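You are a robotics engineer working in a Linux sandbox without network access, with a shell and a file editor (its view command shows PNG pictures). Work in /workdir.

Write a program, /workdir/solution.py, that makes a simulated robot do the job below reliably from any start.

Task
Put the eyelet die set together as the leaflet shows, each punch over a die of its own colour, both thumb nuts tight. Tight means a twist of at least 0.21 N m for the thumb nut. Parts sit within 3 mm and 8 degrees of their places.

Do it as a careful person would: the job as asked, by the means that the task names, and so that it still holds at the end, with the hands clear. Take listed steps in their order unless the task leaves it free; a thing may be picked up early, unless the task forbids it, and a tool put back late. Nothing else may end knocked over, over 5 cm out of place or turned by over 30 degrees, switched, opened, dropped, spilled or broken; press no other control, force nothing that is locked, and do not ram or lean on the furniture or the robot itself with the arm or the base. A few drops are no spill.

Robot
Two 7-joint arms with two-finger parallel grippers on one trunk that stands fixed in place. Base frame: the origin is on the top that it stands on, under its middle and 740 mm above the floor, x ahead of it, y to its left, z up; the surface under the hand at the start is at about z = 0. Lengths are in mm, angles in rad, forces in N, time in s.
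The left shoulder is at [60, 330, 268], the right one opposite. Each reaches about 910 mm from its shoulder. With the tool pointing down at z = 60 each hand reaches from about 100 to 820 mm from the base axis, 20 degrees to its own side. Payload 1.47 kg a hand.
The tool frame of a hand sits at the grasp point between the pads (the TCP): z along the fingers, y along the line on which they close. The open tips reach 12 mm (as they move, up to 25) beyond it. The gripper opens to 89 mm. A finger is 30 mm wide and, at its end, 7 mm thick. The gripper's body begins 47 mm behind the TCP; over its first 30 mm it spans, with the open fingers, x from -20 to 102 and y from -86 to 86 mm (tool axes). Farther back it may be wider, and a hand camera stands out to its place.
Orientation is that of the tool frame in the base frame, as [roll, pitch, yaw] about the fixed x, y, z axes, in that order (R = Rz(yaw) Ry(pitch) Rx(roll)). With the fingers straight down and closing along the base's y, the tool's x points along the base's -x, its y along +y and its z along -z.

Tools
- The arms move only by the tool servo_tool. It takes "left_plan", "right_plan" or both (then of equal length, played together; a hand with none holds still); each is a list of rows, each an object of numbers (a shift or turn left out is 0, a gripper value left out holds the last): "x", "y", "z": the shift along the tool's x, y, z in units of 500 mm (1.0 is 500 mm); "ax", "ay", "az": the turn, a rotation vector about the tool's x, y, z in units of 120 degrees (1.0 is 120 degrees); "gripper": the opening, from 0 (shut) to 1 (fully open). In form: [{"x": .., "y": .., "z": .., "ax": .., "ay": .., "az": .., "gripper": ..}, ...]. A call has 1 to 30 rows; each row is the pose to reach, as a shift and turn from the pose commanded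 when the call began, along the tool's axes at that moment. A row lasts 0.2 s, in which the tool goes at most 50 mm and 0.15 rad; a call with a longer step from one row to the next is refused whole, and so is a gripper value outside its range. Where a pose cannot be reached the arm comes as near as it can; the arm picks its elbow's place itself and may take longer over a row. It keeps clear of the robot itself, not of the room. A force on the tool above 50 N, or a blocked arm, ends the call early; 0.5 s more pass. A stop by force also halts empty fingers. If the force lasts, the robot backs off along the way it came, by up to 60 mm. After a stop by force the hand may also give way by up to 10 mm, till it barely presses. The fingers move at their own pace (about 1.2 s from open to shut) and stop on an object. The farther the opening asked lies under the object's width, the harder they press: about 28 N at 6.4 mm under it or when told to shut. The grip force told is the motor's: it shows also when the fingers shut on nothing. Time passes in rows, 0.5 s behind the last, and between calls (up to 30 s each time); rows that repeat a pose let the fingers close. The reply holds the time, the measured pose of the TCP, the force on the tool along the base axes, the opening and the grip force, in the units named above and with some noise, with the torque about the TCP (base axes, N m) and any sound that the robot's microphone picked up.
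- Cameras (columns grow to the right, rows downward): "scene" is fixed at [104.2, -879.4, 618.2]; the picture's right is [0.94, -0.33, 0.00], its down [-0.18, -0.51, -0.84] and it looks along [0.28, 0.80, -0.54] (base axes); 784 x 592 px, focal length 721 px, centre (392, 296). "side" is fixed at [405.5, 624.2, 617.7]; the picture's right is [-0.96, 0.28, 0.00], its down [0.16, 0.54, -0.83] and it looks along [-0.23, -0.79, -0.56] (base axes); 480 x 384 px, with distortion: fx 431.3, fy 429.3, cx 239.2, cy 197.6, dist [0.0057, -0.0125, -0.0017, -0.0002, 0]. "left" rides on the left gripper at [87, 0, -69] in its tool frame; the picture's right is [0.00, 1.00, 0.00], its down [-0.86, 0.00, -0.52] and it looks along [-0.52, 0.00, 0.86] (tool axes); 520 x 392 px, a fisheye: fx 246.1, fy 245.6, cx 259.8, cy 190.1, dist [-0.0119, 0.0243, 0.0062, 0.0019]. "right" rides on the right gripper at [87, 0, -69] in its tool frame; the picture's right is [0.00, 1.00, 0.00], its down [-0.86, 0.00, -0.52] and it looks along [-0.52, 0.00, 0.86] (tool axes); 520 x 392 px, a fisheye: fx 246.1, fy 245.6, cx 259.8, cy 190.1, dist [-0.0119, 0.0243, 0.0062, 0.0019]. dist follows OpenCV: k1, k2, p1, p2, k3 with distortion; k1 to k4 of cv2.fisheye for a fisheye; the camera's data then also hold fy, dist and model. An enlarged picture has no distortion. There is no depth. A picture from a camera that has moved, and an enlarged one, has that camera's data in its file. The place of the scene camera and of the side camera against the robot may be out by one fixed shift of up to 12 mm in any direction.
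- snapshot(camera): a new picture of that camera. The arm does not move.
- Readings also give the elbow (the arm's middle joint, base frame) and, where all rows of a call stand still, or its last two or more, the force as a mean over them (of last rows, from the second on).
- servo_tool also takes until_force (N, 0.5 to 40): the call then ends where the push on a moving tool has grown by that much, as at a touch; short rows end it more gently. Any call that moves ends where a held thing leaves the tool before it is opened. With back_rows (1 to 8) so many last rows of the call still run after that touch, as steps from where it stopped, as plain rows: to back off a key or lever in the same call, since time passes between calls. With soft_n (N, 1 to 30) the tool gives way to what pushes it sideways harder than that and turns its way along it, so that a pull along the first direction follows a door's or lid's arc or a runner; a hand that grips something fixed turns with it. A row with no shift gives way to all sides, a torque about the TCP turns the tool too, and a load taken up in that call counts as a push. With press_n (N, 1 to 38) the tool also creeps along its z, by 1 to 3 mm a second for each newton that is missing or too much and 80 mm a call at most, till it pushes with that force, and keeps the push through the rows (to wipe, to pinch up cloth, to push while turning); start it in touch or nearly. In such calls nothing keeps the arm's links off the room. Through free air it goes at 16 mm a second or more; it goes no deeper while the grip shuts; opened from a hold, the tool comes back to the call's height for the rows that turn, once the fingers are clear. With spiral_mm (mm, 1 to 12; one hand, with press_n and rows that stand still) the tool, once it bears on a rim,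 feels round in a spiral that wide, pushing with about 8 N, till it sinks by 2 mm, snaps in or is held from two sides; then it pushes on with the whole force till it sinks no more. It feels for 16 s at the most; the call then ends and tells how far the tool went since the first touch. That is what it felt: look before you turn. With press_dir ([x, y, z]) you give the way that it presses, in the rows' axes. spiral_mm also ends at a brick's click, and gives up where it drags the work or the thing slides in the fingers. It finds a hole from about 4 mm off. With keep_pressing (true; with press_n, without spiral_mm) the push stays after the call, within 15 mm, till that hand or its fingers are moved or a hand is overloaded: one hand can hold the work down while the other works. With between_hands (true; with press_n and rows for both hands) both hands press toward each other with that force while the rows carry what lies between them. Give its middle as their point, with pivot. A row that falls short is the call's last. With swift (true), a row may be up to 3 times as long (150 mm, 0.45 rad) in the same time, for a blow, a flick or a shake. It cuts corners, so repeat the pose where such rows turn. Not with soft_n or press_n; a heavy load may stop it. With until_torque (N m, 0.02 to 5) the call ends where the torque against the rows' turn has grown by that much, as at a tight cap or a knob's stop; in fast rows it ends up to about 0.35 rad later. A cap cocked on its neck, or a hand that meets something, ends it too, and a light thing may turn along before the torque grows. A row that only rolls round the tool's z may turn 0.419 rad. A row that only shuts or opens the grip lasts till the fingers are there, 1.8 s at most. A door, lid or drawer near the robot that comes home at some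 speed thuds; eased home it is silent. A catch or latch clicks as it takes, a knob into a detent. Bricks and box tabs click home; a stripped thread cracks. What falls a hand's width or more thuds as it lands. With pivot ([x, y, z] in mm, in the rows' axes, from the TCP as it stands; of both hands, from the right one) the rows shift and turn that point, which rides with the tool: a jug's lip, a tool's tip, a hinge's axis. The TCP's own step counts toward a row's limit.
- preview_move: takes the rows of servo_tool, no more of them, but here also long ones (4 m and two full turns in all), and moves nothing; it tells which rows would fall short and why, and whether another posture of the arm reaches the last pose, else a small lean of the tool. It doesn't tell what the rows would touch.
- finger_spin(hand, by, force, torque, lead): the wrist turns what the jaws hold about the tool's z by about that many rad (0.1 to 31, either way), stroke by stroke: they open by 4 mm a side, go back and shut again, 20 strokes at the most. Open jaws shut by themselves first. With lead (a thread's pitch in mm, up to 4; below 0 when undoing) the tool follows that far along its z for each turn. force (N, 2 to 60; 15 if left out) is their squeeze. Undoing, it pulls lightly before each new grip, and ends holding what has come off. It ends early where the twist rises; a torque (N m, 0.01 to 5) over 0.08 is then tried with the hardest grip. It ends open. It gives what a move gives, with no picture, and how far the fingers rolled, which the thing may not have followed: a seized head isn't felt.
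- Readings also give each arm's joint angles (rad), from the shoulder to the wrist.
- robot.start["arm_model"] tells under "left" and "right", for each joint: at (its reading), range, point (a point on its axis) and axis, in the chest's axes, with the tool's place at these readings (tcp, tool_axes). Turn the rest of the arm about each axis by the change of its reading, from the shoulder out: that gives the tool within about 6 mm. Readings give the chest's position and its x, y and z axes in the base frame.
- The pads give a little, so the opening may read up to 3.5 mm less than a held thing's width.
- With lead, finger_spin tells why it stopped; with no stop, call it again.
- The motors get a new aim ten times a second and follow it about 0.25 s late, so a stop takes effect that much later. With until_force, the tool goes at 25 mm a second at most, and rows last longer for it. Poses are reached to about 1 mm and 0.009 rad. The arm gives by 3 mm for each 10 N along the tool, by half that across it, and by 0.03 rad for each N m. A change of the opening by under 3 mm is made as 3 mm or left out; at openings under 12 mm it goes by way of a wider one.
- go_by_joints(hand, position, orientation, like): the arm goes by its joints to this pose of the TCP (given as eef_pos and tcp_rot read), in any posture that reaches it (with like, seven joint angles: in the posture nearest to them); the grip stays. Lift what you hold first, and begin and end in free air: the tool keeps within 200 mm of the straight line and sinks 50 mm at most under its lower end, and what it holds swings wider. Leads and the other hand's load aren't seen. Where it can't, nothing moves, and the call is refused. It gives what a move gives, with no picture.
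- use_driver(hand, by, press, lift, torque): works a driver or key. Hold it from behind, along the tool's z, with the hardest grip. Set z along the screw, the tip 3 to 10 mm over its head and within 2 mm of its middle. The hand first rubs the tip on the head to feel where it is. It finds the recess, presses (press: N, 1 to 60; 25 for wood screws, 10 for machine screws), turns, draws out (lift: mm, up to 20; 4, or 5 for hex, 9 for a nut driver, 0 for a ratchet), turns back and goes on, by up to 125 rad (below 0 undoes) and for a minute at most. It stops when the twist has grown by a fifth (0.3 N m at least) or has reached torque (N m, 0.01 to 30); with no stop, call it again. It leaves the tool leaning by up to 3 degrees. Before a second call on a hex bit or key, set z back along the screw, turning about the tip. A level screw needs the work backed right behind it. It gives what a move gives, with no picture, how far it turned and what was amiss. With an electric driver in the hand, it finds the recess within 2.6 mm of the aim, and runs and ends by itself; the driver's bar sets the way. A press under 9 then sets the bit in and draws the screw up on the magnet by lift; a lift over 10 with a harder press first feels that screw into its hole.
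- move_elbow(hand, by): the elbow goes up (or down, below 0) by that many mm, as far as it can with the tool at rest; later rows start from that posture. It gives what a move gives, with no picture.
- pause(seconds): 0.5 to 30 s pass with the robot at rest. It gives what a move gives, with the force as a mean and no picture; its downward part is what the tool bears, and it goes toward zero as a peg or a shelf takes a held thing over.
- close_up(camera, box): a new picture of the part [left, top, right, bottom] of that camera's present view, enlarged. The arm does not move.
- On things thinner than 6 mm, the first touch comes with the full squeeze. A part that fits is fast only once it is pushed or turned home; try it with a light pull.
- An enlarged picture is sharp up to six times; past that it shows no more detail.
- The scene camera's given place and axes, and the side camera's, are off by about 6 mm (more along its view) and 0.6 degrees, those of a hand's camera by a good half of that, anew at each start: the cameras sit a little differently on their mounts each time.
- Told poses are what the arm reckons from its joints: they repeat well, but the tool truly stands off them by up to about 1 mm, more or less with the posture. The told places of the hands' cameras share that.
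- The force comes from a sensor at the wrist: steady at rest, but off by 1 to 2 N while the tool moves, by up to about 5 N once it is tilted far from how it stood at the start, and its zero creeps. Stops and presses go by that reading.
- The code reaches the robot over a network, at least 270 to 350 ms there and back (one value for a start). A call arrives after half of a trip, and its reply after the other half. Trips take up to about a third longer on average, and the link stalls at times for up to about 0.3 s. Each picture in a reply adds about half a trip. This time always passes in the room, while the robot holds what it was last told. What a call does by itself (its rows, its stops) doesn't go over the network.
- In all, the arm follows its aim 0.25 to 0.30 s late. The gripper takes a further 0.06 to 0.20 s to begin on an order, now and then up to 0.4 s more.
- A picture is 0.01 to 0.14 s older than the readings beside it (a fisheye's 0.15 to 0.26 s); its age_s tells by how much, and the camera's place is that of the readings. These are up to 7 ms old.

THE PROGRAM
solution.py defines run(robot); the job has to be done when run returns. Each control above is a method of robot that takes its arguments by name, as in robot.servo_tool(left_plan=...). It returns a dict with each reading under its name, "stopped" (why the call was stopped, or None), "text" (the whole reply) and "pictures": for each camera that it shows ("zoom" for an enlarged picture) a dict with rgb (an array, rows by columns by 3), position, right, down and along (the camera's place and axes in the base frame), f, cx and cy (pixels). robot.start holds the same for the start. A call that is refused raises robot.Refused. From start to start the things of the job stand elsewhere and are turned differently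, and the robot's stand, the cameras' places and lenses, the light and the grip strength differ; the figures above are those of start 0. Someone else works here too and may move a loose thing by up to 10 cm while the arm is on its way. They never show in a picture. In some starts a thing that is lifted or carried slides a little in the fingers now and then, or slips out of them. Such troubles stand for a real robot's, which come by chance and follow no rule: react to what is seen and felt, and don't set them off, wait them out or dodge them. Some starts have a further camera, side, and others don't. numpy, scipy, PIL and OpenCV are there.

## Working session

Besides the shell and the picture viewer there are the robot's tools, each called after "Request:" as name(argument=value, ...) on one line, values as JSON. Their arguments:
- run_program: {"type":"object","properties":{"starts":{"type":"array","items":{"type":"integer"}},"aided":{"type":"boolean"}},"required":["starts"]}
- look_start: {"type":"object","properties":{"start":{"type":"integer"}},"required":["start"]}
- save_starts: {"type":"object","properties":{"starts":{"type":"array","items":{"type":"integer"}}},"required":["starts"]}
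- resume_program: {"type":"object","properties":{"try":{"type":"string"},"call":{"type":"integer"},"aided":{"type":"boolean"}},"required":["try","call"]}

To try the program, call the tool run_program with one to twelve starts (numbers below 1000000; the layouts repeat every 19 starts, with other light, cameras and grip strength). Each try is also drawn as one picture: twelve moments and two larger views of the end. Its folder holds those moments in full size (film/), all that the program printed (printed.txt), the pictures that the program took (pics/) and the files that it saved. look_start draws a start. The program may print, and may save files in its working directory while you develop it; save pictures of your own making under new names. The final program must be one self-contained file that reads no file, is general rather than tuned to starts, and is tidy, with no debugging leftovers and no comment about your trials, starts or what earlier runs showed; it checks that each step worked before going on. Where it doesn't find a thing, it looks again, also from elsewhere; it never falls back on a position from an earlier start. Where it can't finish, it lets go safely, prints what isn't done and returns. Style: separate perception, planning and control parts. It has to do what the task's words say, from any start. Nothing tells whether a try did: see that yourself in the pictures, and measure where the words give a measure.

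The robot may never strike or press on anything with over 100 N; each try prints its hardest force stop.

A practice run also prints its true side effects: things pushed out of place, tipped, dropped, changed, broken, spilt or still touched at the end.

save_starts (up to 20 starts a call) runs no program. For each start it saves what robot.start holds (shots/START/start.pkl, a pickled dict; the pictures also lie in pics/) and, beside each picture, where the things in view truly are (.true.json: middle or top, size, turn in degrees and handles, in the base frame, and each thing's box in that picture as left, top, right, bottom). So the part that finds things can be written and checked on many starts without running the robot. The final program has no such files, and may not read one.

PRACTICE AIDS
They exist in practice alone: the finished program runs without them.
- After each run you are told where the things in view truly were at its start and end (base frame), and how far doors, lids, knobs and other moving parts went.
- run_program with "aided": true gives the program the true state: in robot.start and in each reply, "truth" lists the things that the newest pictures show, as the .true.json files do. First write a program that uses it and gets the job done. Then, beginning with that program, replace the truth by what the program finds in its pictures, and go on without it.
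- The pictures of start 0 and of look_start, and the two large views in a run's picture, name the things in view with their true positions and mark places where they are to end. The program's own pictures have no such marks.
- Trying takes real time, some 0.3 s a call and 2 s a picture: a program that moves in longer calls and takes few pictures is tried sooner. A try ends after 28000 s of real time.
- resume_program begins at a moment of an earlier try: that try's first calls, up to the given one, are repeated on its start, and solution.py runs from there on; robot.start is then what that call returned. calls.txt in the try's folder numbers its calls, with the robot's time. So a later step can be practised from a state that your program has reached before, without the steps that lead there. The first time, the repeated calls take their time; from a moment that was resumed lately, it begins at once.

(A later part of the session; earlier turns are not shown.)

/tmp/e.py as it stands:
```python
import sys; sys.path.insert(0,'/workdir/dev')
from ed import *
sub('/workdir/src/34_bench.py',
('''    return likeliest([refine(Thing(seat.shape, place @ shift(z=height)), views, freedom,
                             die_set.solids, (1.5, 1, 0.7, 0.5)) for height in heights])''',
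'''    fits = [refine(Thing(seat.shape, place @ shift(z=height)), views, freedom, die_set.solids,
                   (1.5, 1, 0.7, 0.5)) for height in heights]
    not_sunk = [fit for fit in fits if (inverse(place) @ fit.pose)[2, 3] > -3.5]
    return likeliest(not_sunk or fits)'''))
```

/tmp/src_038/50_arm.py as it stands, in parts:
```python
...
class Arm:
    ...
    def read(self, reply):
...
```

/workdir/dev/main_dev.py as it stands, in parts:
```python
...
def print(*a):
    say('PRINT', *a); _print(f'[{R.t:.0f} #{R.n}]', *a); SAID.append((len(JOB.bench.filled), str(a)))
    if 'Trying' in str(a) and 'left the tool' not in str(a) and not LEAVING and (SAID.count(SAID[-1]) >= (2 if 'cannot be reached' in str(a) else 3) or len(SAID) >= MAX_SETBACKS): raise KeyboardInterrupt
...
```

```bash
cd /workdir; cat src/50_arm.py src/41_routes.py; nproc; python3 - <<'E'
import ast,re
src=open('/workdir/solution.py').read(); t=ast.parse(src)
names=set()
for n in ast.walk(t):
    if isinstance(n,(ast.FunctionDef,ast.ClassDef)): names.add(n.name)
for n in t.body:
    if isinstance(n,ast.Assign):
        for x in ast.walk(n.targets[0]):
            if isinstance(x,ast.Name): names.add(x.id)
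    if isinstance(n,(ast.Import,ast.ImportFrom)):
        for a in n.names: names.add(a.asname or a.name)
print([n for n in names if len(re.findall(r'\b'+n+r'\b',src))<2])
E
```

```text
# ======================================================================================
# Control
# ======================================================================================

class Setback(Exception):
    """A step did not go as planned; the job takes a new look and tries again."""


class OutOfReach(Setback):
    """The arm has not got to where it was to go, but it has met nothing."""


def thinned(start, tools, step, step_angle):
    """The indices of as few of the finely spaced poses as keep each step within the limits."""
    kept, last = [], start
    for index, following in enumerate(tools[1:]):
        if differ(last, following, step, step_angle):
            kept.append(index)
            last = tools[index]
    return kept + [len(tools) - 1]


class Arm:
    """One arm with its gripper and its camera."""

    STEP, STEP_ANGLE, ROWS = 45.0, 0.14, 30
    SHIFT_UNIT, TURN_UNIT, GAP_UNIT = 500.0, 2 * np.pi / 3, 88.7
    TOUCH = 6.0

    def __init__(self, robot, side):
        self.robot, self.side = robot, side
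        self.kinematics, self.camera = Kinematics(robot.start, side), Camera()
        outward = np.sign(self.kinematics.shoulder[1])
        self.park = frame_along(-Z, [1, outward, 0], (270, 750 * outward, 310))
        self.grip, self.troubles = None, []
        self.read(robot.start)

    @property
    def body(self):
        return self.grip.body if self.grip else hand_body(min(round(self.gap), FULL_GAP))

    @property
    def holds(self):
        return self.grip is not None and abs(self.gap - self.grip.width) < 3.5

    def read(self, reply):
        def value(name):
            return np.array(reply[f"{self.side}_{name}"], float)

        rotation = Rotation.from_euler("xyz", value("tcp_rot")).as_matrix()
        self.pose, self.joints = pose(rotation, value("eef_pos")), value("joint angles")
        self.force, self.moment = value("ft_force"), value("moment")
        self.gap = float(value("finger_gap"))
        return reply["stopped"]

    def send(self, rows, gap=None, **options):
        """One call of the servo.  Returns whether a guard among the options ended it."""
        if gap is not None:
            rows[0]["gripper"] = min(gap / self.GAP_UNIT, 1.0)
        stopped = self.read(self.robot.servo_tool(**{f"{self.side}_plan": rows}, **options))
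        if stopped and not (options and "asked" in stopped):
            raise Setback(stopped)
        return bool(stopped)

    def play(self, tools, **options):
        """One row for each pose.  Returns whether a guard ended the motion."""
        for first in range(0, len(tools), self.ROWS):
            changes = inverse(self.pose) @ np.stack(tools[first:first + self.ROWS])
            twists = np.hstack([changes[:, :3, 3] / self.SHIFT_UNIT,
                                rotation_vector(changes) / self.TURN_UNIT])
            rows = [dict(zip(("x", "y", "z", "ax", "ay", "az"), row)) for row in twists.tolist()]
            if self.send(rows, **options):
                return True
            self.arrive(tools[first + len(rows) - 1])
        return False

    def arrive(self, goal):
        """Wait for an arm that lags behind."""
        for _ in range(3):
            if differ(self.pose, goal, 2, 0.015):
                self.send([{"x": 0.0}])
        if differ(self.pose, goal, 6, 0.05):
            self.troubles.append(goal)
            raise OutOfReach("the arm fell short")

    def move(self, *targets, step=STEP, **options):
        """Go in straight lines through the targets."""
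        return self.play([tool for start, end in zip((self.pose,) + targets, targets)
                          for tool in between(start, end, step, self.STEP_ANGLE)], **options)

    def feel(self, target, step=5.0):
        """Go slowly toward the target; returns whether the hand met something on the way."""
        return self.move(target, step=step, until_force=self.TOUCH)

    def screw(self, angle, step, **options):
        """Follow a thread along the fingers' axis; returns whether a guard ended the turn."""
        angles = np.linspace(0, angle, int(abs(angle) / step) + 2)[1:].tolist()
        return self.send([{"az": a / self.TURN_UNIT, "z": a * THREAD_LEAD / self.SHIFT_UNIT}
                          for a in angles], **options)

    def set_gap(self, gap):
        self.send([{"x": 0.0}], gap=gap)

    def follow(self, route):
        """Go along a planned route; an empty hand with much room makes large turns by joints."""
        if route.posture is not None and not self.grip:
            turning = np.abs(route.posture - self.joints)[[2, 6]] > (0.4, 1.2)
            if turning.any() and self.swing(route.tools[-1], route.posture):
                self.move(route.tools[-1])
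                return
        tools = route.tools
        while len(tools):
            stops = thinned(self.pose, tools, self.STEP - 5, self.STEP_ANGLE - 0.01)[:self.ROWS - 4]
            self.move(*tools[stops])
            tools = tools[stops[-1] + 1:]

    def swing(self, tool, posture):
        """Go to the pose by the joints; returns whether the robot would."""
        angles = Rotation.from_matrix(tool[:3, :3]).as_euler("xyz")
        try:
            stopped = self.read(self.robot.go_by_joints(
                hand=self.side, position=tool[:3, 3].tolist(), orientation=angles.tolist(),
                like=posture.tolist()))
        except self.robot.Refused:
            return False
        if stopped:
            raise Setback(stopped)
        return True

    def raise_elbow(self):
        """Bring an elbow that has sagged back up to where the plans take it to be."""
        upright, regular = self.kinematics.solve(self.pose[None])
        planned, actual = self.kinematics.chain(np.vstack([upright, self.joints]))[1][:, 3, 2]
        if regular[0] and planned - actual > 50:
            with contextlib.suppress(self.robot.Refused):
                self.read(self.robot.move_elbow(hand=self.side, by=planned - actual))

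    def view(self, target, half_width):
        """An enlarged picture of the space around the target."""
        lens = self.robot.start["pictures"][self.side]
        sight = apply(inverse(self.pose @ CAMERA), target)
        angle = np.arctan2(norm(sight[:2]), sight[2])
        middle = np.array([lens["cx"], lens["cy"]]) + lens["f"] * angle * unit(sight[:2])
        half = lens["f"] * min(np.arctan2(half_width, norm(sight)), np.clip(0.9 - angle, 0.3, 0.65))
        middle = np.clip(middle, half, np.array(lens["rgb"].shape[1::-1]) - half)
        reply = self.robot.close_up(camera=self.side, box=[*(middle - half), *(middle + half)])
        return View(reply["pictures"]["zoom"], self.pose, self.camera, norm(sight))
class Body:
    """Spheres that move as one, bundled so that far bundles can be skipped."""

    def __init__(self, spheres):
        self.spheres = spheres
        labels = np.unique(np.round(spheres[:, :3] / 50), axis=0, return_inverse=True)[1].ravel()
        groups = [spheres[labels == label] for label in range(labels.max() + 1)]
        self.bundles = np.stack([np.resize(group[first:first + 12], (12, 4))
                                 for group in groups for first in range(0, len(group), 12)])
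        self.centres = self.bundles[..., :3].mean(1)
        spread = norm(self.bundles[..., :3] - self.centres[:, None])
        self.extents = (spread + self.bundles[..., 3]).max(1)

    def clearance(self, frames, solids, enough):
        """The free distance to the solids in each of the frames, counted up to what is enough."""
        centres = apply(frames, self.centres)
        least = np.full(len(frames), float(enough))
        for solid in solids:
            near = solid.distance(centres) - self.extents < least[:, None]
            frame, bundle = np.nonzero(near & (least[:, None] > 0))
            if len(frame):
                spheres = self.bundles[bundle]
                gaps = solid.distance(apply(frames[frame], spheres[..., :3])) - spheres[..., 3]
                np.minimum.at(least, frame, gaps.min(1))
        return least

    def lifted(self, frame, height=TRAVEL_HEIGHT):
        """The frame raised until the lowest point is at the height."""
        lowest = np.min(apply(frame, self.spheres[:, :3])[:, 2] - self.spheres[:, 3])
        return shift(z=max(0.0, height - lowest)) @ frame


@functools.lru_cache(maxsize=None)
def hand_body(gap):
    return Body(hand_spheres(gap))


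def part_body(shape, frame, margin=0.0):
    return Body(np.c_[apply(frame, shape.skin), np.full(len(shape.skin), margin)])


def between(start, end, step, step_angle):
    """Poses on the straight way from start to end, without the start."""
    change = inverse(start) @ end
    twist = np.r_[change[:3, 3], rotation_vector(change)]
    count = int(max(norm(twist[:3]) / step, norm(twist[3:]) / step_angle)) + 1
    return [start @ from_twist(twist * (index + 1) / count) for index in range(count)]


def forearm_clearance(arm, joints, solids):
    """The joints' limits keep the forearm off the arm's own base, so that is left out."""
    solids = [solid for solid in solids + arm.kinematics.other_arm
              if norm(solid.frame[:2, 3] - arm.kinematics.shoulder[:2]) > 10]
    _, points, _ = arm.kinematics.chain(joints)
    spheres = np.concatenate([np.linspace(points[:, 3], points[:, 4], 6, axis=1)[:, 1:],
                              points[:, 6:] + 0.5 * (points[:, 4:5] - points[:, 6:])], 1)
    return np.min([solid.distance(spheres).min(1) for solid in solids], 0) - 50


def effort(joints, other):
    """About how many seconds it takes to go from one posture to another."""
    return norm((joints - other) * [2.0, 1.5, 0.0, 1.5, 1.0, 1.0, 1.0])


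def postures(arm, tools, solids):
    """Joint angles for the tool poses, and a cost for each, counted like seconds.

    The cost is infinite out of reach.  It is high where the arm is folded up, stretched out,
    rolled to its end or hemmed in, and near poses that have led to trouble.
    """
    if not len(tools):
        return np.zeros((0, 7)), np.zeros(0)
    joints, reached = arm.kinematics.solve(tools)
    folded = np.maximum(-0.9 - joints[:, 1], 0) + ramp(joints[:, 3], 2.9, 3.15) ** 2
    stretched = np.maximum(1.0 - joints[:, 3], 0)
    costs = 10 * (folded + stretched) + 5 * np.maximum(np.abs(joints[:, 6]) - 2.2, 0)
    for troubled in arm.troubles:
        costs += 12 * ~differ(troubled, tools, 25, 0.35)
    room = hand_body(40).clearance(tools, arm.kinematics.other_arm, 60)
    reached &= (room > 0) & (forearm_clearance(arm, joints, solids) > 8)
    return joints, np.where(reached, costs + 12 * ramp(room, 60, 0), np.inf)


@dataclass
class Route:
    """Finely spaced tool poses, and the last posture if there is room to simply swing to it."""

    tools: np.ndarray
    posture: np.ndarray = None


def detours(start, goal, body):
    """Lists of stops between two poses: none, higher up, and by the middle of the bench."""
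    yield []
    for height in (170, 240):
        yield [body.lifted(start, height), body.lifted(goal, height)]
    for x, facing in itertools.product((330, 260, 400), (goal, start)):
        hub = frame_along(-Z, facing[:3, 0], (x, 0.25 * (start[1, 3] + goal[1, 3]), 270))
        yield [hub]
        yield [body.lifted(start, 200), hub, body.lifted(goal, 200)]
        yield [shift(x=80) @ start, hub, shift(x=80) @ goal]


def plan_route(arm, goal, body, solids, margin=12.0):
    """A clear way through joint space to the goal, high above the loose parts, or None.

    It starts from the arm's own posture or, failing that, from the one with the elbow up.
    """
    def clearances(tools):
        return np.array([body.clearance(tools, group, 60).min() for group in groups])

    groups = solids, arm.kinematics.other_arm, [HEADROOM]
    least = np.minimum(margin, clearances(np.stack([arm.pose, goal])) - 2)
    upright, regular = arm.kinematics.solve(arm.pose[None])
    firsts = [arm.joints, *upright[regular]]
    for stops, first in itertools.product(detours(arm.pose, goal, body), firsts):
        joints, reached = arm.kinematics.solve(np.stack(stops + [goal]))
        corners = np.vstack([first, joints[reached]])
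        if not reached[-1]:
            return None
        steps = np.vstack([np.linspace(a, b, int(np.abs(b - a).max() / 0.03) + 2)[1:]
                           for a, b in zip(corners, corners[1:])])
        tools = arm.kinematics.chain(steps)[0]
        free, forearm = clearances(tools), forearm_clearance(arm, steps, solids)
        if (free > least).all() and forearm.min() > min(-5, forearm[0] - 5):
            tools[-1] = goal
            roomy = not stops and first is arm.joints and free.min() > 50
            return Route(tools, joints[-1] if roomy else None)
    return None


def camera_poses(target, distance, tilts):
    """Tool poses that show the target above the fingers, and the directions they look from."""
    sights = np.vstack([direction(tilt, circle_angles(8 if tilt else 1)) for tilt in tilts])
    sights = np.repeat(sights, 16, axis=0)
    rolls = direction(np.pi / 2, np.resize(circle_angles(16), len(sights)))
    eyes = frame_along(-sights, rolls, target + distance * sights)
    return eyes @ inverse(shift(*CAMERA[:3, 3]) @ turn(Y, -0.245)), sights


def out_of_sight(target, tools, solids):
    """For each tool pose: whether something stands between its camera and the target."""
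    screens = [solid for solid in solids if not solid.floor and solid.distance(target) > 12]
    return hidden(screens, target, (tools @ CAMERA)[:, :3, 3], 8.0)


def plan_looks(arm, target, distance, count, solids, body, varied=False):
    """Tool poses for pictures of the target from well separated directions, in a handy order.

    Varied pictures also differ in the turn of the hand.
    """
    tools, sights = camera_poses(target, distance, (0.0, 0.24, 0.48, 0.7))
    usable = body.clearance(tools, solids + [HEADROOM], 25) > 18
    tools, sights = tools[usable], sights[usable]
    joints, costs = postures(arm, tools, solids)
    slant = np.arccos(sights[:, 2])
    costs += 6 * slant if count == 1 else 8 * np.maximum(slant - 0.5, 0)
    costs += 50 * out_of_sight(target, tools, solids)
    chosen, posture = [], arm.joints
    while len(chosen) < count and np.isfinite(costs).any():
        best = np.argmin(costs + effort(joints, posture))
        chosen.append(tools[best])
        posture = joints[best]
        costs[sights @ sights[best] > np.cos(0.44)] = np.inf
        if varied:
            costs[np.abs(joints[:, 6] - posture[6]) < 0.9] = np.inf
    return chosen
2
[]
```

```bash
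cd /workdir; sed -i "s#'/workdir/src/34_bench.py'#'src/34_bench.py'#" /tmp/e.py; python3 /tmp/e.py; python3 dev/build.py final; wc solution.py; awk 'length>100' solution.py | head; grep -n "def fit_at_seat" -A12 solution.py; python3 -c "import solution"; grep -n "open(\|pickle\|truth\|time\.\|import " solution.py; cp -r src /tmp/src_040; cp solution.py /tmp/solution_040.py
```

```text
2720 lines
  2720  14865 124702 solution.py
1406:def fit_at_seat(die_set, seat, views):
1407-    """The part in its seat, or on its way down to it."""
1408-    place = die_set.pose @ seat.pose
1409-    heights = np.arange(0, min(seat.depth, 60) + 1, 3.0)
1410-    freedom = [0.6, 0.6, 2, 0.04, 0.04, 0.01]
1411-    fits = [refine(Thing(seat.shape, place @ shift(z=height)), views, freedom, die_set.solids,
1412-                   (1.5, 1, 0.7, 0.5)) for height in heights]
1413-    not_sunk = [fit for fit in fits if (inverse(place) @ fit.pose)[2, 3] > -3.5]
1414-    return likeliest(not_sunk or fits)
1415-
1416-
1417-# ======================================================================================
1418-# Planning
13:import contextlib
14:import functools
15:import itertools
16:from dataclasses import dataclass, field, replace
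18:import cv2
19:import numpy as np
20:from scipy import ndimage
21:from scipy.spatial.transform import Rotation
740:    """The thing moved onto the edges in the pictures, looking less far for them each time.
```

Request:
run_program(starts=[113,100,101,102,103])

```text
start 113: the program ran to its end; ended at 1913 s after 894 calls; force stops 0; side effects: none; picture: runs/040_start113/film.png
truly, at the start (base frame, mm): die shoe middle [272.0, -57.0, 60.0], turned -90.0 degrees; eyelet die middle [489.0, 207.0, 13.0], turned 76.0 degrees; eyelet punch middle [413.0, -63.0, 7.0], turned 160.0 degrees; eyelet die middle [347.0, 306.0, 13.0], turned -33.0 degrees; eyelet punch middle [121.0, 38.0, 7.0], turned -132.0 degrees; hook die middle [357.0, 117.0, 20.0], turned -34.0 degrees; hook punch middle [159.0, 270.0, 22.0], turned -142.0 degrees; hook die middle [462.0, 319.0, 11.0], turned 136.0 degrees; hook punch middle [427.0, -29.0, 22.0], turned 67.0 degrees; die spring middle [446.0, 41.0, 22.0], turned -75.0 degrees; nylon collar middle [171.0, 195.0, 10.0], turned 135.0 degrees; die spring middle [365.0, -81.0, 22.0], turned -79.0 degrees; nylon collar middle [145.0, -109.0, 5.0], turned 126.0 degrees; punch holder middle [305.0, -242.0, 28.0], turned -175.0 degrees; striker plate middle [311.0, -316.0, 25.0], turned -175.0 degrees; edge fence middle [316.0, -378.0, 29.0], turned -175.0 degrees
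truly, at the end (base frame, mm): die shoe middle [272.0, -57.0, 60.0], turned -90.0 degrees; eyelet die middle [269.0, -18.0, 23.0], turned -78.0 degrees; eyelet punch middle [269.0, -17.0, 68.0], turned -122.0 degrees; eyelet die middle [269.0, -44.0, 23.0], turned -87.0 degrees; eyelet punch middle [269.0, -43.0, 68.0], turned 95.0 degrees; hook die middle [269.0, -70.0, 21.0], turned -38.0 degrees; hook punch middle [270.0, -96.0, 68.0], turned 60.0 degrees; hook die middle [270.0, -96.0, 21.0], turned -1.0 degrees; hook punch middle [270.0, -70.0, 68.0], turned -28.0 degrees; die spring middle [270.0, -132.0, 42.0], turned -81.0 degrees; nylon collar middle [269.0, -131.0, 103.0], turned -165.0 degrees; die spring middle [269.0, 19.0, 42.0], turned -48.0 degrees; nylon collar middle [270.0, 18.0, 103.0], turned 152.0 degrees; punch holder middle [270.0, -57.0, 71.0], turned -90.0 degrees; striker plate middle [270.0, -57.0, 94.0], turned 90.0 degrees; edge fence middle [304.0, -56.0, 28.0], turned -90.0 degrees
The die set is together and both nuts are tight.

start 100: the program ran to its end; ended at 2067 s after 921 calls; force stops 0; side effects: none; picture: runs/040_start100/film.png
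truly, at the start (base frame, mm): die shoe middle [151.0, -132.0, 60.0], turned 0.0 degrees; eyelet die middle [434.0, 128.0, 22.0], turned 166.0 degrees; eyelet punch middle [413.0, 246.0, 7.0], turned 61.0 degrees; eyelet die middle [352.0, 117.0, 22.0], turned -162.0 degrees; eyelet punch middle [165.0, 167.0, 7.0], turned 137.0 degrees; hook die middle [485.0, -85.0, 11.0], turned -123.0 degrees; hook punch middle [442.0, -50.0, 22.0], turned 137.0 degrees; hook die middle [331.0, 234.0, 11.0], turned 87.0 degrees; hook punch middle [476.0, 33.0, 22.0], turned 99.0 degrees; die spring middle [112.0, 0.0, 22.0], turned 156.0 degrees; nylon collar middle [323.0, -6.0, 5.0], turned -88.0 degrees; die spring middle [487.0, -26.0, 22.0], turned -102.0 degrees; nylon collar middle [292.0, -94.0, 5.0], turned -77.0 degrees; punch holder middle [327.0, -281.0, 28.0], turned 158.0 degrees; striker plate middle [300.0, -350.0, 25.0], turned 158.0 degrees; edge fence middle [278.0, -408.0, 29.0], turned 158.0 degrees
truly, at the end (base frame, mm): die shoe middle [150.0, -132.0, 60.0], turned 0.0 degrees; eyelet die middle [137.0, -135.0, 23.0], turned 57.0 degrees; eyelet punch middle [137.0, -135.0, 68.0], turned -168.0 degrees; eyelet die middle [111.0, -135.0, 23.0], turned -119.0 degrees; eyelet punch middle [111.0, -135.0, 68.0], turned -57.0 degrees; hook die middle [188.0, -135.0, 21.0], turned -78.0 degrees; hook punch middle [190.0, -135.0, 68.0], turned 155.0 degrees; hook die middle [163.0, -135.0, 21.0], turned 51.0 degrees; hook punch middle [164.0, -135.0, 68.0], turned 160.0 degrees; die spring middle [75.0, -134.0, 42.0], turned -151.0 degrees; nylon collar middle [225.0, -135.0, 103.0], turned -91.0 degrees; die spring middle [225.0, -135.0, 42.0], turned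 -117.0 degrees; nylon collar middle [75.0, -134.0, 103.0], turned 23.0 degrees; punch holder middle [150.0, -135.0, 71.0], turned 0.0 degrees; striker plate middle [150.0, -135.0, 94.0], turned 180.0 degrees; edge fence middle [150.0, -100.0, 28.0], turned 180.0 degrees
Trying again: the fingers did not get a good hold of the eyelet die
The die set is together and both nuts are tight.

start 101: the program ran to its end; ended at 1752 s after 829 calls; force stops 0; side effects: none; picture: runs/040_start101/film.png
truly, at the start (base frame, mm): die shoe middle [225.0, -209.0, 60.0], turned -55.0 degrees; eyelet die middle [482.0, -190.0, 13.0], turned 132.0 degrees; eyelet punch middle [384.0, -120.0, 7.0], turned 152.0 degrees; eyelet die middle [485.0, -116.0, 13.0], turned -164.0 degrees; eyelet punch middle [378.0, 134.0, 12.0], turned -132.0 degrees; hook die middle [261.0, -34.0, 20.0], turned 90.0 degrees; hook punch middle [86.0, 30.0, 22.0], turned 54.0 degrees; hook die middle [403.0, -16.0, 20.0], turned 150.0 degrees; hook punch middle [101.0, -110.0, 22.0], turned -66.0 degrees; die spring middle [462.0, -241.0, 22.0], turned 82.0 degrees; nylon collar middle [485.0, 61.0, 5.0], turned -127.0 degrees; die spring middle [492.0, -1.0, 22.0], turned -101.0 degrees; nylon collar middle [565.0, 132.0, 5.0], turned -32.0 degrees; punch holder middle [318.0, -374.0, 28.0], turned 179.0 degrees; striker plate middle [316.0, -448.0, 25.0], turned 179.0 degrees; edge fence middle [315.0, -510.0, 29.0], turned 179.0 degrees
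truly, at the end (base frame, mm): die shoe middle [225.0, -208.0, 60.0], turned -55.0 degrees; eyelet die middle [216.0, -199.0, 23.0], turned -172.0 degrees; eyelet punch middle [201.0, -178.0, 68.0], turned -135.0 degrees; eyelet die middle [201.0, -178.0, 23.0], turned 166.0 degrees; eyelet punch middle [217.0, -199.0, 68.0], turned -120.0 degrees; hook die middle [231.0, -221.0, 21.0], turned 136.0 degrees; hook punch middle [246.0, -241.0, 68.0], turned 53.0 degrees; hook die middle [245.0, -241.0, 21.0], turned -149.0 degrees; hook punch middle [232.0, -220.0, 68.0], turned -98.0 degrees; die spring middle [180.0, -148.0, 42.0], turned 116.0 degrees; nylon collar middle [181.0, -148.0, 103.0], turned 174.0 degrees; die spring middle [266.0, -271.0, 42.0], turned -176.0 degrees; nylon collar middle [266.0, -271.0, 103.0], turned -15.0 degrees; punch holder middle [224.0, -210.0, 71.0], turned -55.0 degrees; striker plate middle [224.0, -209.0, 94.0], turned -55.0 degrees; edge fence middle [252.0, -189.0, 28.0], turned -55.0 degrees
The die set is together and both nuts are tight.

start 102: the program ran to its end; ended at 1701 s after 808 calls; force stops 0; side effects: none; picture: runs/040_start102/film.png
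truly, at the start (base frame, mm): die shoe middle [347.0, -116.0, 60.0], turned -85.0 degrees; eyelet die middle [440.0, -18.0, 13.0], turned -31.0 degrees; eyelet punch middle [242.0, -21.0, 7.0], turned -137.0 degrees; eyelet die middle [413.0, 92.0, 22.0], turned 56.0 degrees; eyelet punch middle [455.0, 142.0, 12.0], turned -70.0 degrees; hook die middle [169.0, 16.0, 11.0], turned 64.0 degrees; hook punch middle [296.0, 14.0, 22.0], turned 91.0 degrees; hook die middle [174.0, 159.0, 11.0], turned -23.0 degrees; hook punch middle [493.0, -59.0, 22.0], turned -43.0 degrees; die spring middle [134.0, 214.0, 22.0], turned -110.0 degrees; nylon collar middle [555.0, 190.0, 5.0], turned -64.0 degrees; die spring middle [478.0, 218.0, 13.0], turned -89.0 degrees; nylon collar middle [385.0, 226.0, 14.0], turned 64.0 degrees; punch holder middle [280.0, -305.0, 28.0], turned 165.0 degrees; striker plate middle [261.0, -376.0, 25.0], turned 165.0 degrees; edge fence middle [245.0, -436.0, 29.0], turned 165.0 degrees
truly, at the end (base frame, mm): die shoe middle [347.0, -115.0, 60.0], turned -85.0 degrees; eyelet die middle [343.0, -103.0, 23.0], turned -73.0 degrees; eyelet punch middle [343.0, -103.0, 68.0], turned -118.0 degrees; eyelet die middle [341.0, -77.0, 23.0], turned -21.0 degrees; eyelet punch middle [341.0, -77.0, 68.0], turned -102.0 degrees; hook die middle [345.0, -129.0, 21.0], turned 95.0 degrees; hook punch middle [345.0, -129.0, 68.0], turned 41.0 degrees; hook die middle [348.0, -154.0, 21.0], turned 115.0 degrees; hook punch middle [347.0, -154.0, 68.0], turned -48.0 degrees; die spring middle [350.0, -190.0, 42.0], turned -153.0 degrees; nylon collar middle [351.0, -190.0, 103.0], turned -152.0 degrees; die spring middle [338.0, -41.0, 42.0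], turned 4.0 degrees; nylon collar middle [339.0, -41.0, 103.0], turned 49.0 degrees; punch holder middle [344.0, -115.0, 71.0], turned -85.0 degrees; striker plate middle [344.0, -115.0, 94.0], turned -86.0 degrees; edge fence middle [379.0, -113.0, 28.0], turned -85.0 degrees
The die set is together and both nuts are tight.

start 103: the program ran to its end; ended at 1735 s after 854 calls; force stops 0; side effects: none; picture: runs/040_start103/film.png
truly, at the start (base frame, mm): die shoe middle [346.0, -29.0, 60.0], turned -177.0 degrees; eyelet die middle [177.0, 354.0, 13.0], turned 16.0 degrees; eyelet punch middle [480.0, 81.0, 7.0], turned 27.0 degrees; eyelet die middle [104.0, 52.0, 13.0], turned 73.0 degrees; eyelet punch middle [313.0, 65.0, 7.0], turned 165.0 degrees; hook die middle [183.0, 87.0, 11.0], turned -83.0 degrees; hook punch middle [265.0, 66.0, 22.0], turned 172.0 degrees; hook die middle [427.0, 268.0, 20.0], turned -123.0 degrees; hook punch middle [197.0, -60.0, 22.0], turned 110.0 degrees; die spring middle [574.0, 314.0, 22.0], turned 44.0 degrees; nylon collar middle [475.0, 149.0, 5.0], turned -91.0 degrees; die spring middle [379.0, 64.0, 22.0], turned -108.0 degrees; nylon collar middle [482.0, 19.0, 5.0], turned 105.0 degrees; punch holder middle [254.0, -175.0, 28.0], turned -168.0 degrees; striker plate middle [270.0, -248.0, 25.0], turned -168.0 degrees; edge fence middle [283.0, -308.0, 29.0], turned -168.0 degrees
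truly, at the end (base frame, mm): die shoe middle [346.0, -30.0, 60.0], turned -177.0 degrees; eyelet die middle [359.0, -26.0, 23.0], turned -152.0 degrees; eyelet punch middle [360.0, -26.0, 68.0], turned 169.0 degrees; eyelet die middle [385.0, -25.0, 23.0], turned -37.0 degrees; eyelet punch middle [385.0, -25.0, 68.0], turned 179.0 degrees; hook die middle [308.0, -30.0, 21.0], turned -8.0 degrees; hook punch middle [307.0, -30.0, 68.0], turned 127.0 degrees; hook die middle [333.0, -28.0, 21.0], turned 72.0 degrees; hook punch middle [334.0, -28.0, 68.0], turned -115.0 degrees; die spring middle [271.0, -31.0, 42.0], turned -7.0 degrees; nylon collar middle [272.0, -31.0, 103.0], turned -121.0 degrees; die spring middle [421.0, -23.0, 42.0], turned -110.0 degrees; nylon collar middle [421.0, -23.0, 103.0], turned 91.0 degrees; punch holder middle [347.0, -27.0, 71.0], turned -177.0 degrees; striker plate middle [347.0, -27.0, 94.0], turned -177.0 degrees; edge fence middle [349.0, -62.0, 28.0], turned -177.0 degrees
Trying again: the fingers did not get a good hold of the eyelet die
The die set is together and both nuts are tight.
```

View /workdir/runs/040_start113/film.png

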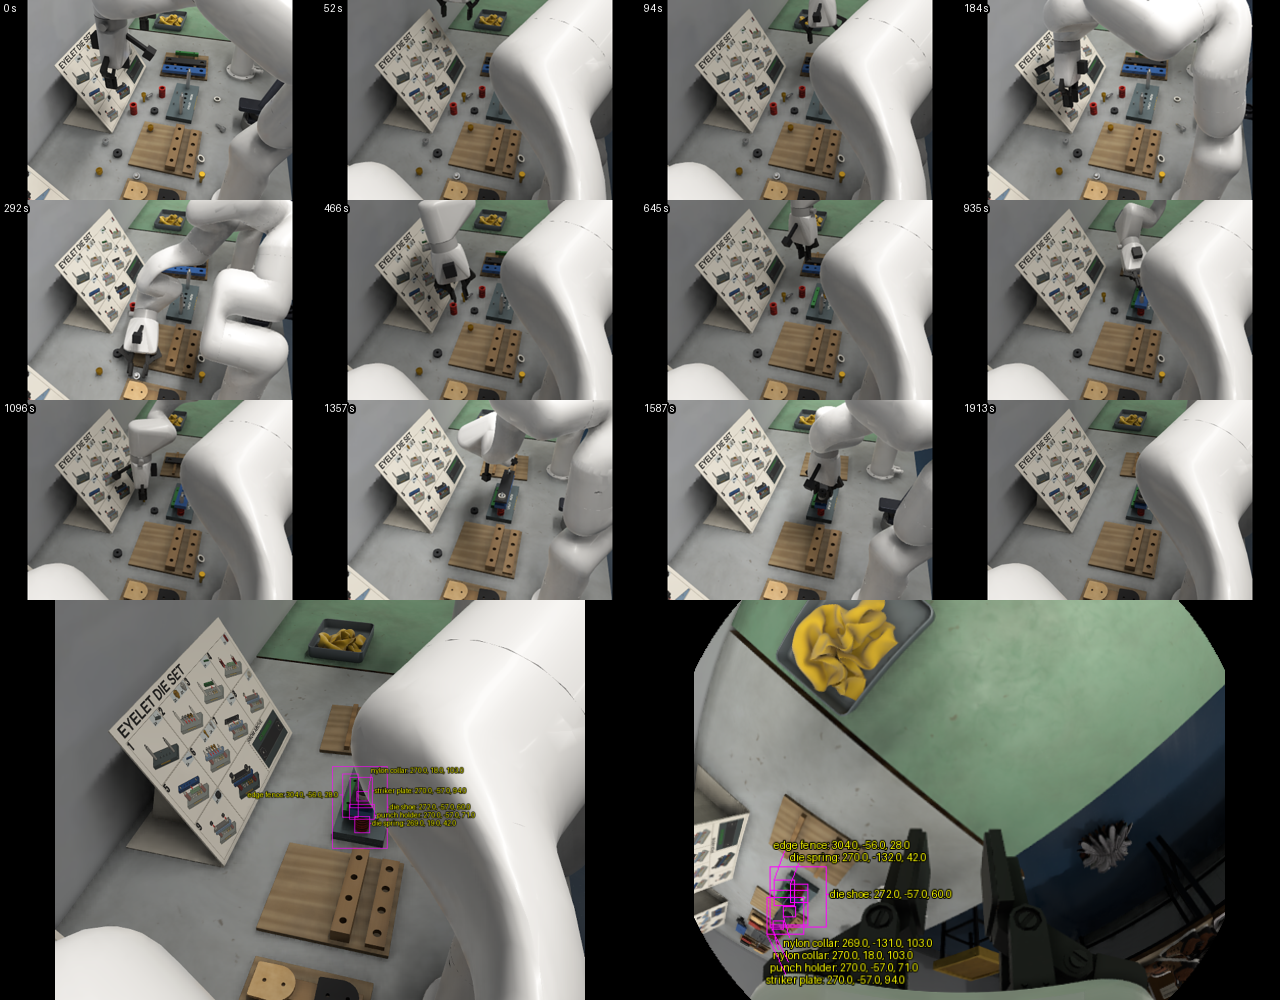

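```bash
cd /workdir; ls runs/040_start113 runs/040_start113/film | head -40; tail -32 runs/040_start113/calls.txt | cut -c1-220
```

```text
runs/040_start113:
calls.txt
film
film.png
pics
printed.txt
solution.py

runs/040_start113/film:
00_0s.png
01_52s.png
02_94s.png
03_184s.png
04_292s.png
05_466s.png
06_645s.png
07_935s.png
08_1096s.png
09_1357s.png
10_1587s.png
11_1913s.png
863 1866.9 s servo_tool
864 1868.0 s servo_tool
865 1869.0 s servo_tool
866 1870.1 s servo_tool
867 1871.2 s servo_tool
868 1872.7 s servo_tool
869 1873.7 s servo_tool
870 1874.9 s servo_tool
871 1876.6 s servo_tool
872 1877.7 s servo_tool
873 1879.5 s servo_tool
874 1879.8 s close_up
875 1882.0 s servo_tool
876 1884.2 s servo_tool
877 1886.3 s servo_tool
878 1887.4 s servo_tool
879 1889.3 s servo_tool
880 1890.3 s servo_tool
881 1891.4 s servo_tool
882 1892.5 s servo_tool
883 1893.7 s servo_tool
884 1894.8 s servo_tool
885 1895.8 s servo_tool
886 1898.2 s servo_tool
887 1899.5 s servo_tool
888 1900.5 s servo_tool
889 1902.2 s servo_tool
890 1908.3 s servo_tool
891 1909.4 s servo_tool
892 1910.5 s servo_tool
893 1911.6 s servo_tool
894 1912.6 s servo_tool
```

```bash
cd /workdir; cat > dev/lastpics.py <<'E'
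import sys,glob,cv2,numpy as np
rows=[]
for run in sys.argv[1:]:
    ps=sorted(glob.glob(f'/workdir/runs/{run}/pics/*.png'))[-2:]
    col=[cv2.resize(cv2.imread(p),(330,330)) for p in ps]
    cv2.putText(col[0],run,(4,16),0,0.55,(0,255,255),1)
    rows.append(np.vstack(col))
cv2.imwrite('/workdir/view/m.png',np.hstack(rows))
E
python3 dev/lastpics.py 040_start113 040_start100 040_start101 040_start102 040_start103; ls runs/040_start113/pics | tail -4
```

```text
922_zoom.json
922_zoom.png
936_zoom.json
936_zoom.png
```

View /workdir/view/m.png

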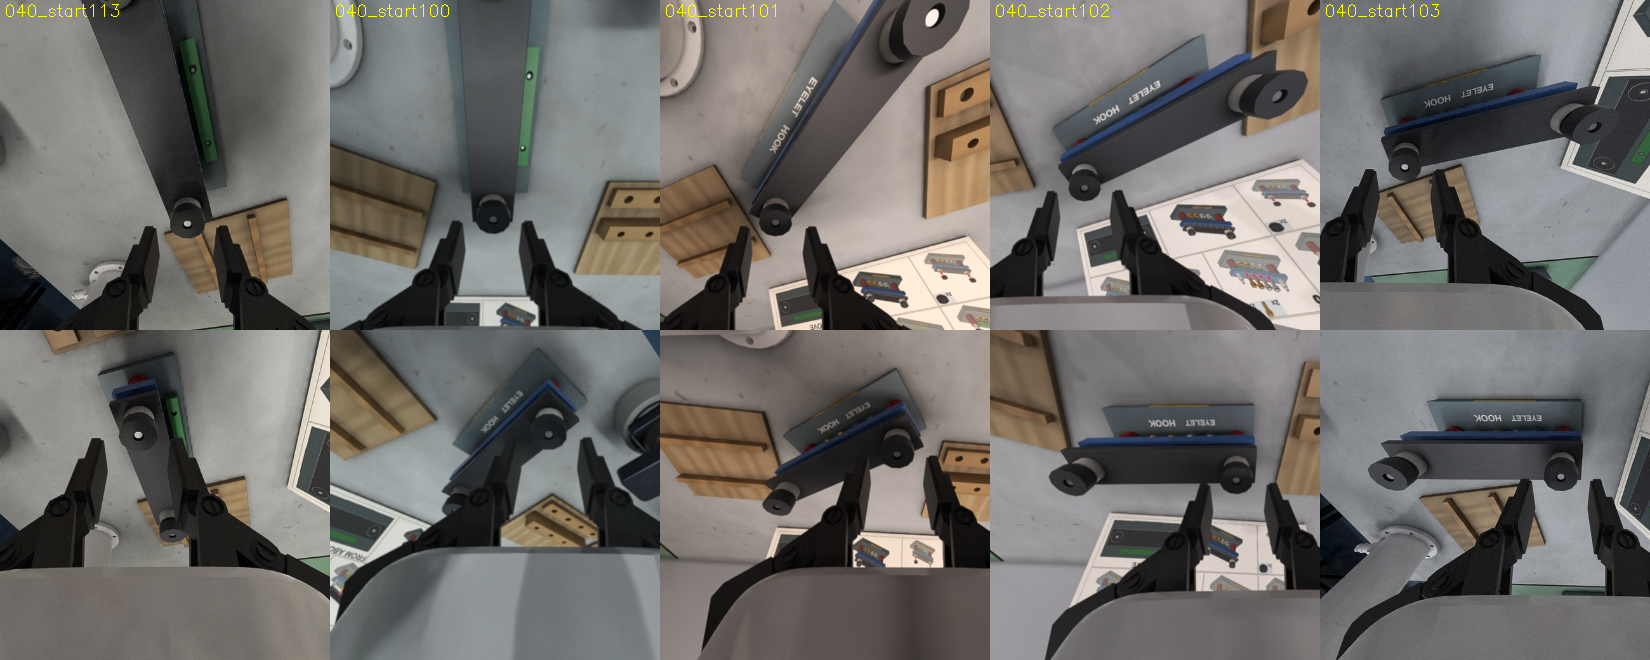

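Request:
run_program(starts=[104,105,106,107,108])

```text
start 104: the program ran to its end; ended at 2138 s after 940 calls; force stops 0; side effects: none; picture: runs/041_start104/film.png
truly, at the start (base frame, mm): die shoe middle [280.0, -172.0, 60.0], turned 180.0 degrees; eyelet die middle [449.0, -106.0, 13.0], turned -120.0 degrees; eyelet punch middle [203.0, 179.0, 7.0], turned 84.0 degrees; eyelet die middle [557.0, 165.0, 13.0], turned -111.0 degrees; eyelet punch middle [473.0, 40.0, 7.0], turned -9.0 degrees; hook die middle [459.0, -20.0, 11.0], turned 76.0 degrees; hook punch middle [162.0, 246.0, 22.0], turned -135.0 degrees; hook die middle [201.0, 84.0, 11.0], turned 146.0 degrees; hook punch middle [433.0, -186.0, 22.0], turned -2.0 degrees; die spring middle [273.0, -31.0, 22.0], turned -73.0 degrees; nylon collar middle [491.0, 186.0, 5.0], turned -10.0 degrees; die spring middle [378.0, 183.0, 31.0], turned 73.0 degrees; nylon collar middle [337.0, -15.0, 5.0], turned 135.0 degrees; punch holder middle [347.0, -290.0, 28.0], turned 166.0 degrees; striker plate middle [330.0, -362.0, 25.0], turned 166.0 degrees; edge fence middle [315.0, -422.0, 29.0], turned 166.0 degrees
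truly, at the end (base frame, mm): die shoe middle [280.0, -172.0, 60.0], turned 180.0 degrees; eyelet die middle [319.0, -170.0, 23.0], turned 86.0 degrees; eyelet punch middle [320.0, -170.0, 68.0], turned 18.0 degrees; eyelet die middle [293.0, -169.0, 23.0], turned 175.0 degrees; eyelet punch middle [293.0, -170.0, 68.0], turned 36.0 degrees; hook die middle [267.0, -169.0, 21.0], turned 16.0 degrees; hook punch middle [241.0, -170.0, 68.0], turned -142.0 degrees; hook die middle [241.0, -169.0, 21.0], turned 34.0 degrees; hook punch middle [267.0, -170.0, 68.0], turned 157.0 degrees; die spring middle [355.0, -170.0, 42.0], turned -91.0 degrees; nylon collar middle [205.0, -169.0, 103.0], turned -45.0 degrees; die spring middle [205.0, -169.0, 42.0], turned -13.0 degrees; nylon collar middle [355.0, -171.0, 103.0], turned 115.0 degrees; punch holder middle [280.0, -170.0, 71.0], turned 180.0 degrees; striker plate middle [280.0, -170.0, 94.0], turned 180.0 degrees; edge fence middle [280.0, -204.0, 28.0], turned 180.0 degrees
Trying again: stopped in row 10 (left hand): the held thing left the tool; the commanded pose is now the measured one
Trying again: stopped in row 21 (left hand): the held thing left the tool; the commanded pose is now the measured one
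Trying again: stopped in row 10 (right hand): the held thing left the tool; the commanded pose is now the measured one
Trying again: stopped in row 8 (right hand): the held thing left the tool; the commanded pose is now the measured one
The die set is together and both nuts are tight.

start 105: the program ran to its end; ended at 1664 s after 857 calls; force stops 0; side effects: none; picture: runs/041_start105/film.png
truly, at the start (base frame, mm): die shoe middle [339.0, -199.0, 60.0], turned 103.0 degrees; eyelet die middle [216.0, -103.0, 13.0], turned 13.0 degrees; eyelet punch middle [394.0, 18.0, 16.0], turned -100.0 degrees; eyelet die middle [349.0, 141.0, 13.0], turned 7.0 degrees; eyelet punch middle [200.0, 67.0, 7.0], turned 137.0 degrees; hook die middle [162.0, -35.0, 11.0], turned 93.0 degrees; hook punch middle [206.0, -228.0, 22.0], turned -1.0 degrees; hook die middle [483.0, -175.0, 11.0], turned 20.0 degrees; hook punch middle [238.0, -276.0, 22.0], turned 122.0 degrees; die spring middle [553.0, 28.0, 22.0], turned -69.0 degrees; nylon collar middle [533.0, 109.0, 5.0], turned 124.0 degrees; die spring middle [491.0, 30.0, 22.0], turned 88.0 degrees; nylon collar middle [167.0, 193.0, 5.0], turned 71.0 degrees; punch holder middle [311.0, -413.0, 28.0], turned -154.0 degrees; striker plate middle [344.0, -480.0, 25.0], turned -154.0 degrees; edge fence middle [371.0, -535.0, 29.0], turned -154.0 degrees
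truly, at the end (base frame, mm): die shoe middle [339.0, -199.0, 60.0], turned 103.0 degrees; eyelet die middle [350.0, -237.0, 23.0], turned 144.0 degrees; eyelet punch middle [350.0, -236.0, 68.0], turned -41.0 degrees; eyelet die middle [344.0, -211.0, 23.0], turned 32.0 degrees; eyelet punch middle [344.0, -210.0, 68.0], turned 58.0 degrees; hook die middle [333.0, -160.0, 21.0], turned 57.0 degrees; hook punch middle [332.0, -160.0, 68.0], turned 40.0 degrees; hook die middle [339.0, -185.0, 21.0], turned 38.0 degrees; hook punch middle [339.0, -185.0, 68.0], turned 160.0 degrees; die spring middle [325.0, -125.0, 42.0], turned -105.0 degrees; nylon collar middle [358.0, -272.0, 103.0], turned 73.0 degrees; die spring middle [359.0, -272.0, 42.0], turned 49.0 degrees; nylon collar middle [324.0, -126.0, 103.0], turned -24.0 degrees; punch holder middle [341.0, -198.0, 71.0], turned 103.0 degrees; striker plate middle [341.0, -199.0, 94.0], turned -77.0 degrees; edge fence middle [307.0, -207.0, 28.0], turned -77.0 degrees
The die set is together and both nuts are tight.

start 106: the program ran to its end; ended at 2127 s after 1009 calls; force stops 0; side effects: none; picture: runs/041_start106/film.png
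truly, at the start (base frame, mm): die shoe middle [339.0, -29.0, 60.0], turned -167.0 degrees; eyelet die middle [355.0, 147.0, 22.0], turned -97.0 degrees; eyelet punch middle [481.0, -1.0, 7.0], turned 45.0 degrees; eyelet die middle [182.0, 44.0, 13.0], turned 177.0 degrees; eyelet punch middle [453.0, 304.0, 7.0], turned -107.0 degrees; hook die middle [326.0, -130.0, 11.0], turned -16.0 degrees; hook punch middle [216.0, 271.0, 7.0], turned 79.0 degrees; hook die middle [498.0, 226.0, 11.0], turned 104.0 degrees; hook punch middle [191.0, 290.0, 22.0], turned -116.0 degrees; die spring middle [557.0, 263.0, 22.0], turned 106.0 degrees; nylon collar middle [168.0, 151.0, 5.0], turned -137.0 degrees; die spring middle [339.0, 49.0, 13.0], turned -1.0 degrees; nylon collar middle [189.0, -17.0, 5.0], turned 152.0 degrees; punch holder middle [331.0, -213.0, 28.0], turned -179.0 degrees; striker plate middle [332.0, -287.0, 25.0], turned -179.0 degrees; edge fence middle [332.0, -349.0, 29.0], turned -179.0 degrees
truly, at the end (base frame, mm): die shoe middle [339.0, -29.0, 60.0], turned -168.0 degrees; eyelet die middle [351.0, -24.0, 23.0], turned 179.0 degrees; eyelet punch middle [377.0, -19.0, 68.0], turned -155.0 degrees; eyelet die middle [376.0, -18.0, 23.0], turned 156.0 degrees; eyelet punch middle [351.0, -25.0, 68.0], turned 114.0 degrees; hook die middle [300.0, -36.0, 21.0], turned -66.0 degrees; hook punch middle [300.0, -36.0, 68.0], turned -134.0 degrees; hook die middle [325.0, -29.0, 21.0], turned -83.0 degrees; hook punch middle [326.0, -30.0, 68.0], turned 123.0 degrees; die spring middle [412.0, -11.0, 42.0], turned 76.0 degrees; nylon collar middle [265.0, -43.0, 103.0], turned -112.0 degrees; die spring middle [265.0, -43.0, 42.0], turned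 -32.0 degrees; nylon collar middle [412.0, -11.0, 103.0], turned 176.0 degrees; punch holder middle [339.0, -27.0, 71.0], turned -168.0 degrees; striker plate middle [339.0, -27.0, 94.0], turned -168.0 degrees; edge fence middle [346.0, -61.0, 28.0], turned -168.0 degrees
Trying again: the fingers did not get a good hold of the eyelet die
The die set is together and both nuts are tight.

start 107: the program ran to its end; ended at 1817 s after 873 calls; force stops 0; side effects: none; picture: runs/041_start107/film.png
truly, at the start (base frame, mm): die shoe middle [320.0, -100.0, 60.0], turned -90.0 degrees; eyelet die middle [200.0, -118.0, 13.0], turned -113.0 degrees; eyelet punch middle [245.0, 15.0, 7.0], turned 13.0 degrees; eyelet die middle [103.0, -8.0, 13.0], turned -67.0 degrees; eyelet punch middle [213.0, 135.0, 7.0], turned 105.0 degrees; hook die middle [394.0, -36.0, 11.0], turned -177.0 degrees; hook punch middle [422.0, -161.0, 22.0], turned -1.0 degrees; hook die middle [184.0, -44.0, 11.0], turned -65.0 degrees; hook punch middle [522.0, 251.0, 22.0], turned -10.0 degrees; die spring middle [601.0, 195.0, 22.0], turned -81.0 degrees; nylon collar middle [477.0, 132.0, 5.0], turned 49.0 degrees; die spring middle [376.0, 126.0, 31.0], turned 10.0 degrees; nylon collar middle [408.0, -94.0, 5.0], turned 140.0 degrees; punch holder middle [338.0, -290.0, 28.0], turned -171.0 degrees; striker plate middle [350.0, -364.0, 25.0], turned -171.0 degrees; edge fence middle [359.0, -425.0, 29.0], turned -171.0 degrees
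truly, at the end (base frame, mm): die shoe middle [320.0, -100.0, 60.0], turned -90.0 degrees; eyelet die middle [318.0, -61.0, 23.0], turned -115.0 degrees; eyelet punch middle [318.0, -61.0, 68.0], turned 101.0 degrees; eyelet die middle [318.0, -87.0, 23.0], turned -145.0 degrees; eyelet punch middle [318.0, -87.0, 68.0], turned -130.0 degrees; hook die middle [318.0, -139.0, 21.0], turned 88.0 degrees; hook punch middle [318.0, -113.0, 68.0], turned -149.0 degrees; hook die middle [318.0, -113.0, 21.0], turned 20.0 degrees; hook punch middle [318.0, -139.0, 68.0], turned 21.0 degrees; die spring middle [318.0, -175.0, 42.0], turned -171.0 degrees; nylon collar middle [318.0, -175.0, 103.0], turned 30.0 degrees; die spring middle [318.0, -25.0, 42.0], turned 10.0 degrees; nylon collar middle [318.0, -25.0, 103.0], turned 151.0 degrees; punch holder middle [318.0, -100.0, 71.0], turned -90.0 degrees; striker plate middle [318.0, -100.0, 94.0], turned -90.0 degrees; edge fence middle [353.0, -100.0, 28.0], turned -90.0 degrees
The die set is together and both nuts are tight.

start 108: the program ran to its end; ended at 1605 s after 796 calls; force stops 0; side effects: none; picture: runs/041_start108/film.png
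truly, at the start (base frame, mm): die shoe middle [265.0, -68.0, 60.0], turned 2.0 degrees; eyelet die middle [161.0, 103.0, 13.0], turned 70.0 degrees; eyelet punch middle [162.0, 295.0, 7.0], turned 43.0 degrees; eyelet die middle [486.0, 37.0, 13.0], turned -36.0 degrees; eyelet punch middle [494.0, 222.0, 7.0], turned 174.0 degrees; hook die middle [407.0, 197.0, 20.0], turned -56.0 degrees; hook punch middle [485.0, 174.0, 22.0], turned 131.0 degrees; hook die middle [328.0, 338.0, 11.0], turned -91.0 degrees; hook punch middle [398.0, 2.0, 22.0], turned -1.0 degrees; die spring middle [522.0, 301.0, 22.0], turned -90.0 degrees; nylon collar middle [291.0, 35.0, 5.0], turned -164.0 degrees; die spring middle [446.0, -27.0, 22.0], turned 169.0 degrees; nylon collar middle [225.0, 28.0, 5.0], turned 85.0 degrees; punch holder middle [280.0, -198.0, 28.0], turned 173.0 degrees; striker plate middle [271.0, -272.0, 25.0], turned 173.0 degrees; edge fence middle [263.0, -333.0, 29.0], turned 173.0 degrees
truly, at the end (base frame, mm): die shoe middle [265.0, -68.0, 60.0], turned 2.0 degrees; eyelet die middle [253.0, -71.0, 23.0], turned 156.0 degrees; eyelet punch middle [253.0, -70.0, 68.0], turned -32.0 degrees; eyelet die middle [226.0, -72.0, 23.0], turned -16.0 degrees; eyelet punch middle [227.0, -72.0, 68.0], turned -151.0 degrees; hook die middle [304.0, -69.0, 21.0], turned -177.0 degrees; hook punch middle [305.0, -69.0, 68.0], turned 83.0 degrees; hook die middle [279.0, -70.0, 21.0], turned -155.0 degrees; hook punch middle [279.0, -70.0, 68.0], turned 121.0 degrees; die spring middle [340.0, -68.0, 42.0], turned -138.0 degrees; nylon collar middle [340.0, -67.0, 103.0], turned -166.0 degrees; die spring middle [190.0, -73.0, 42.0], turned 129.0 degrees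; nylon collar middle [191.0, -73.0, 103.0], turned 82.0 degrees; punch holder middle [265.0, -70.0, 71.0], turned 2.0 degrees; striker plate middle [266.0, -70.0, 94.0], turned -178.0 degrees; edge fence middle [264.0, -36.0, 28.0], turned -178.0 degrees
The die set is together and both nuts are tight.
```

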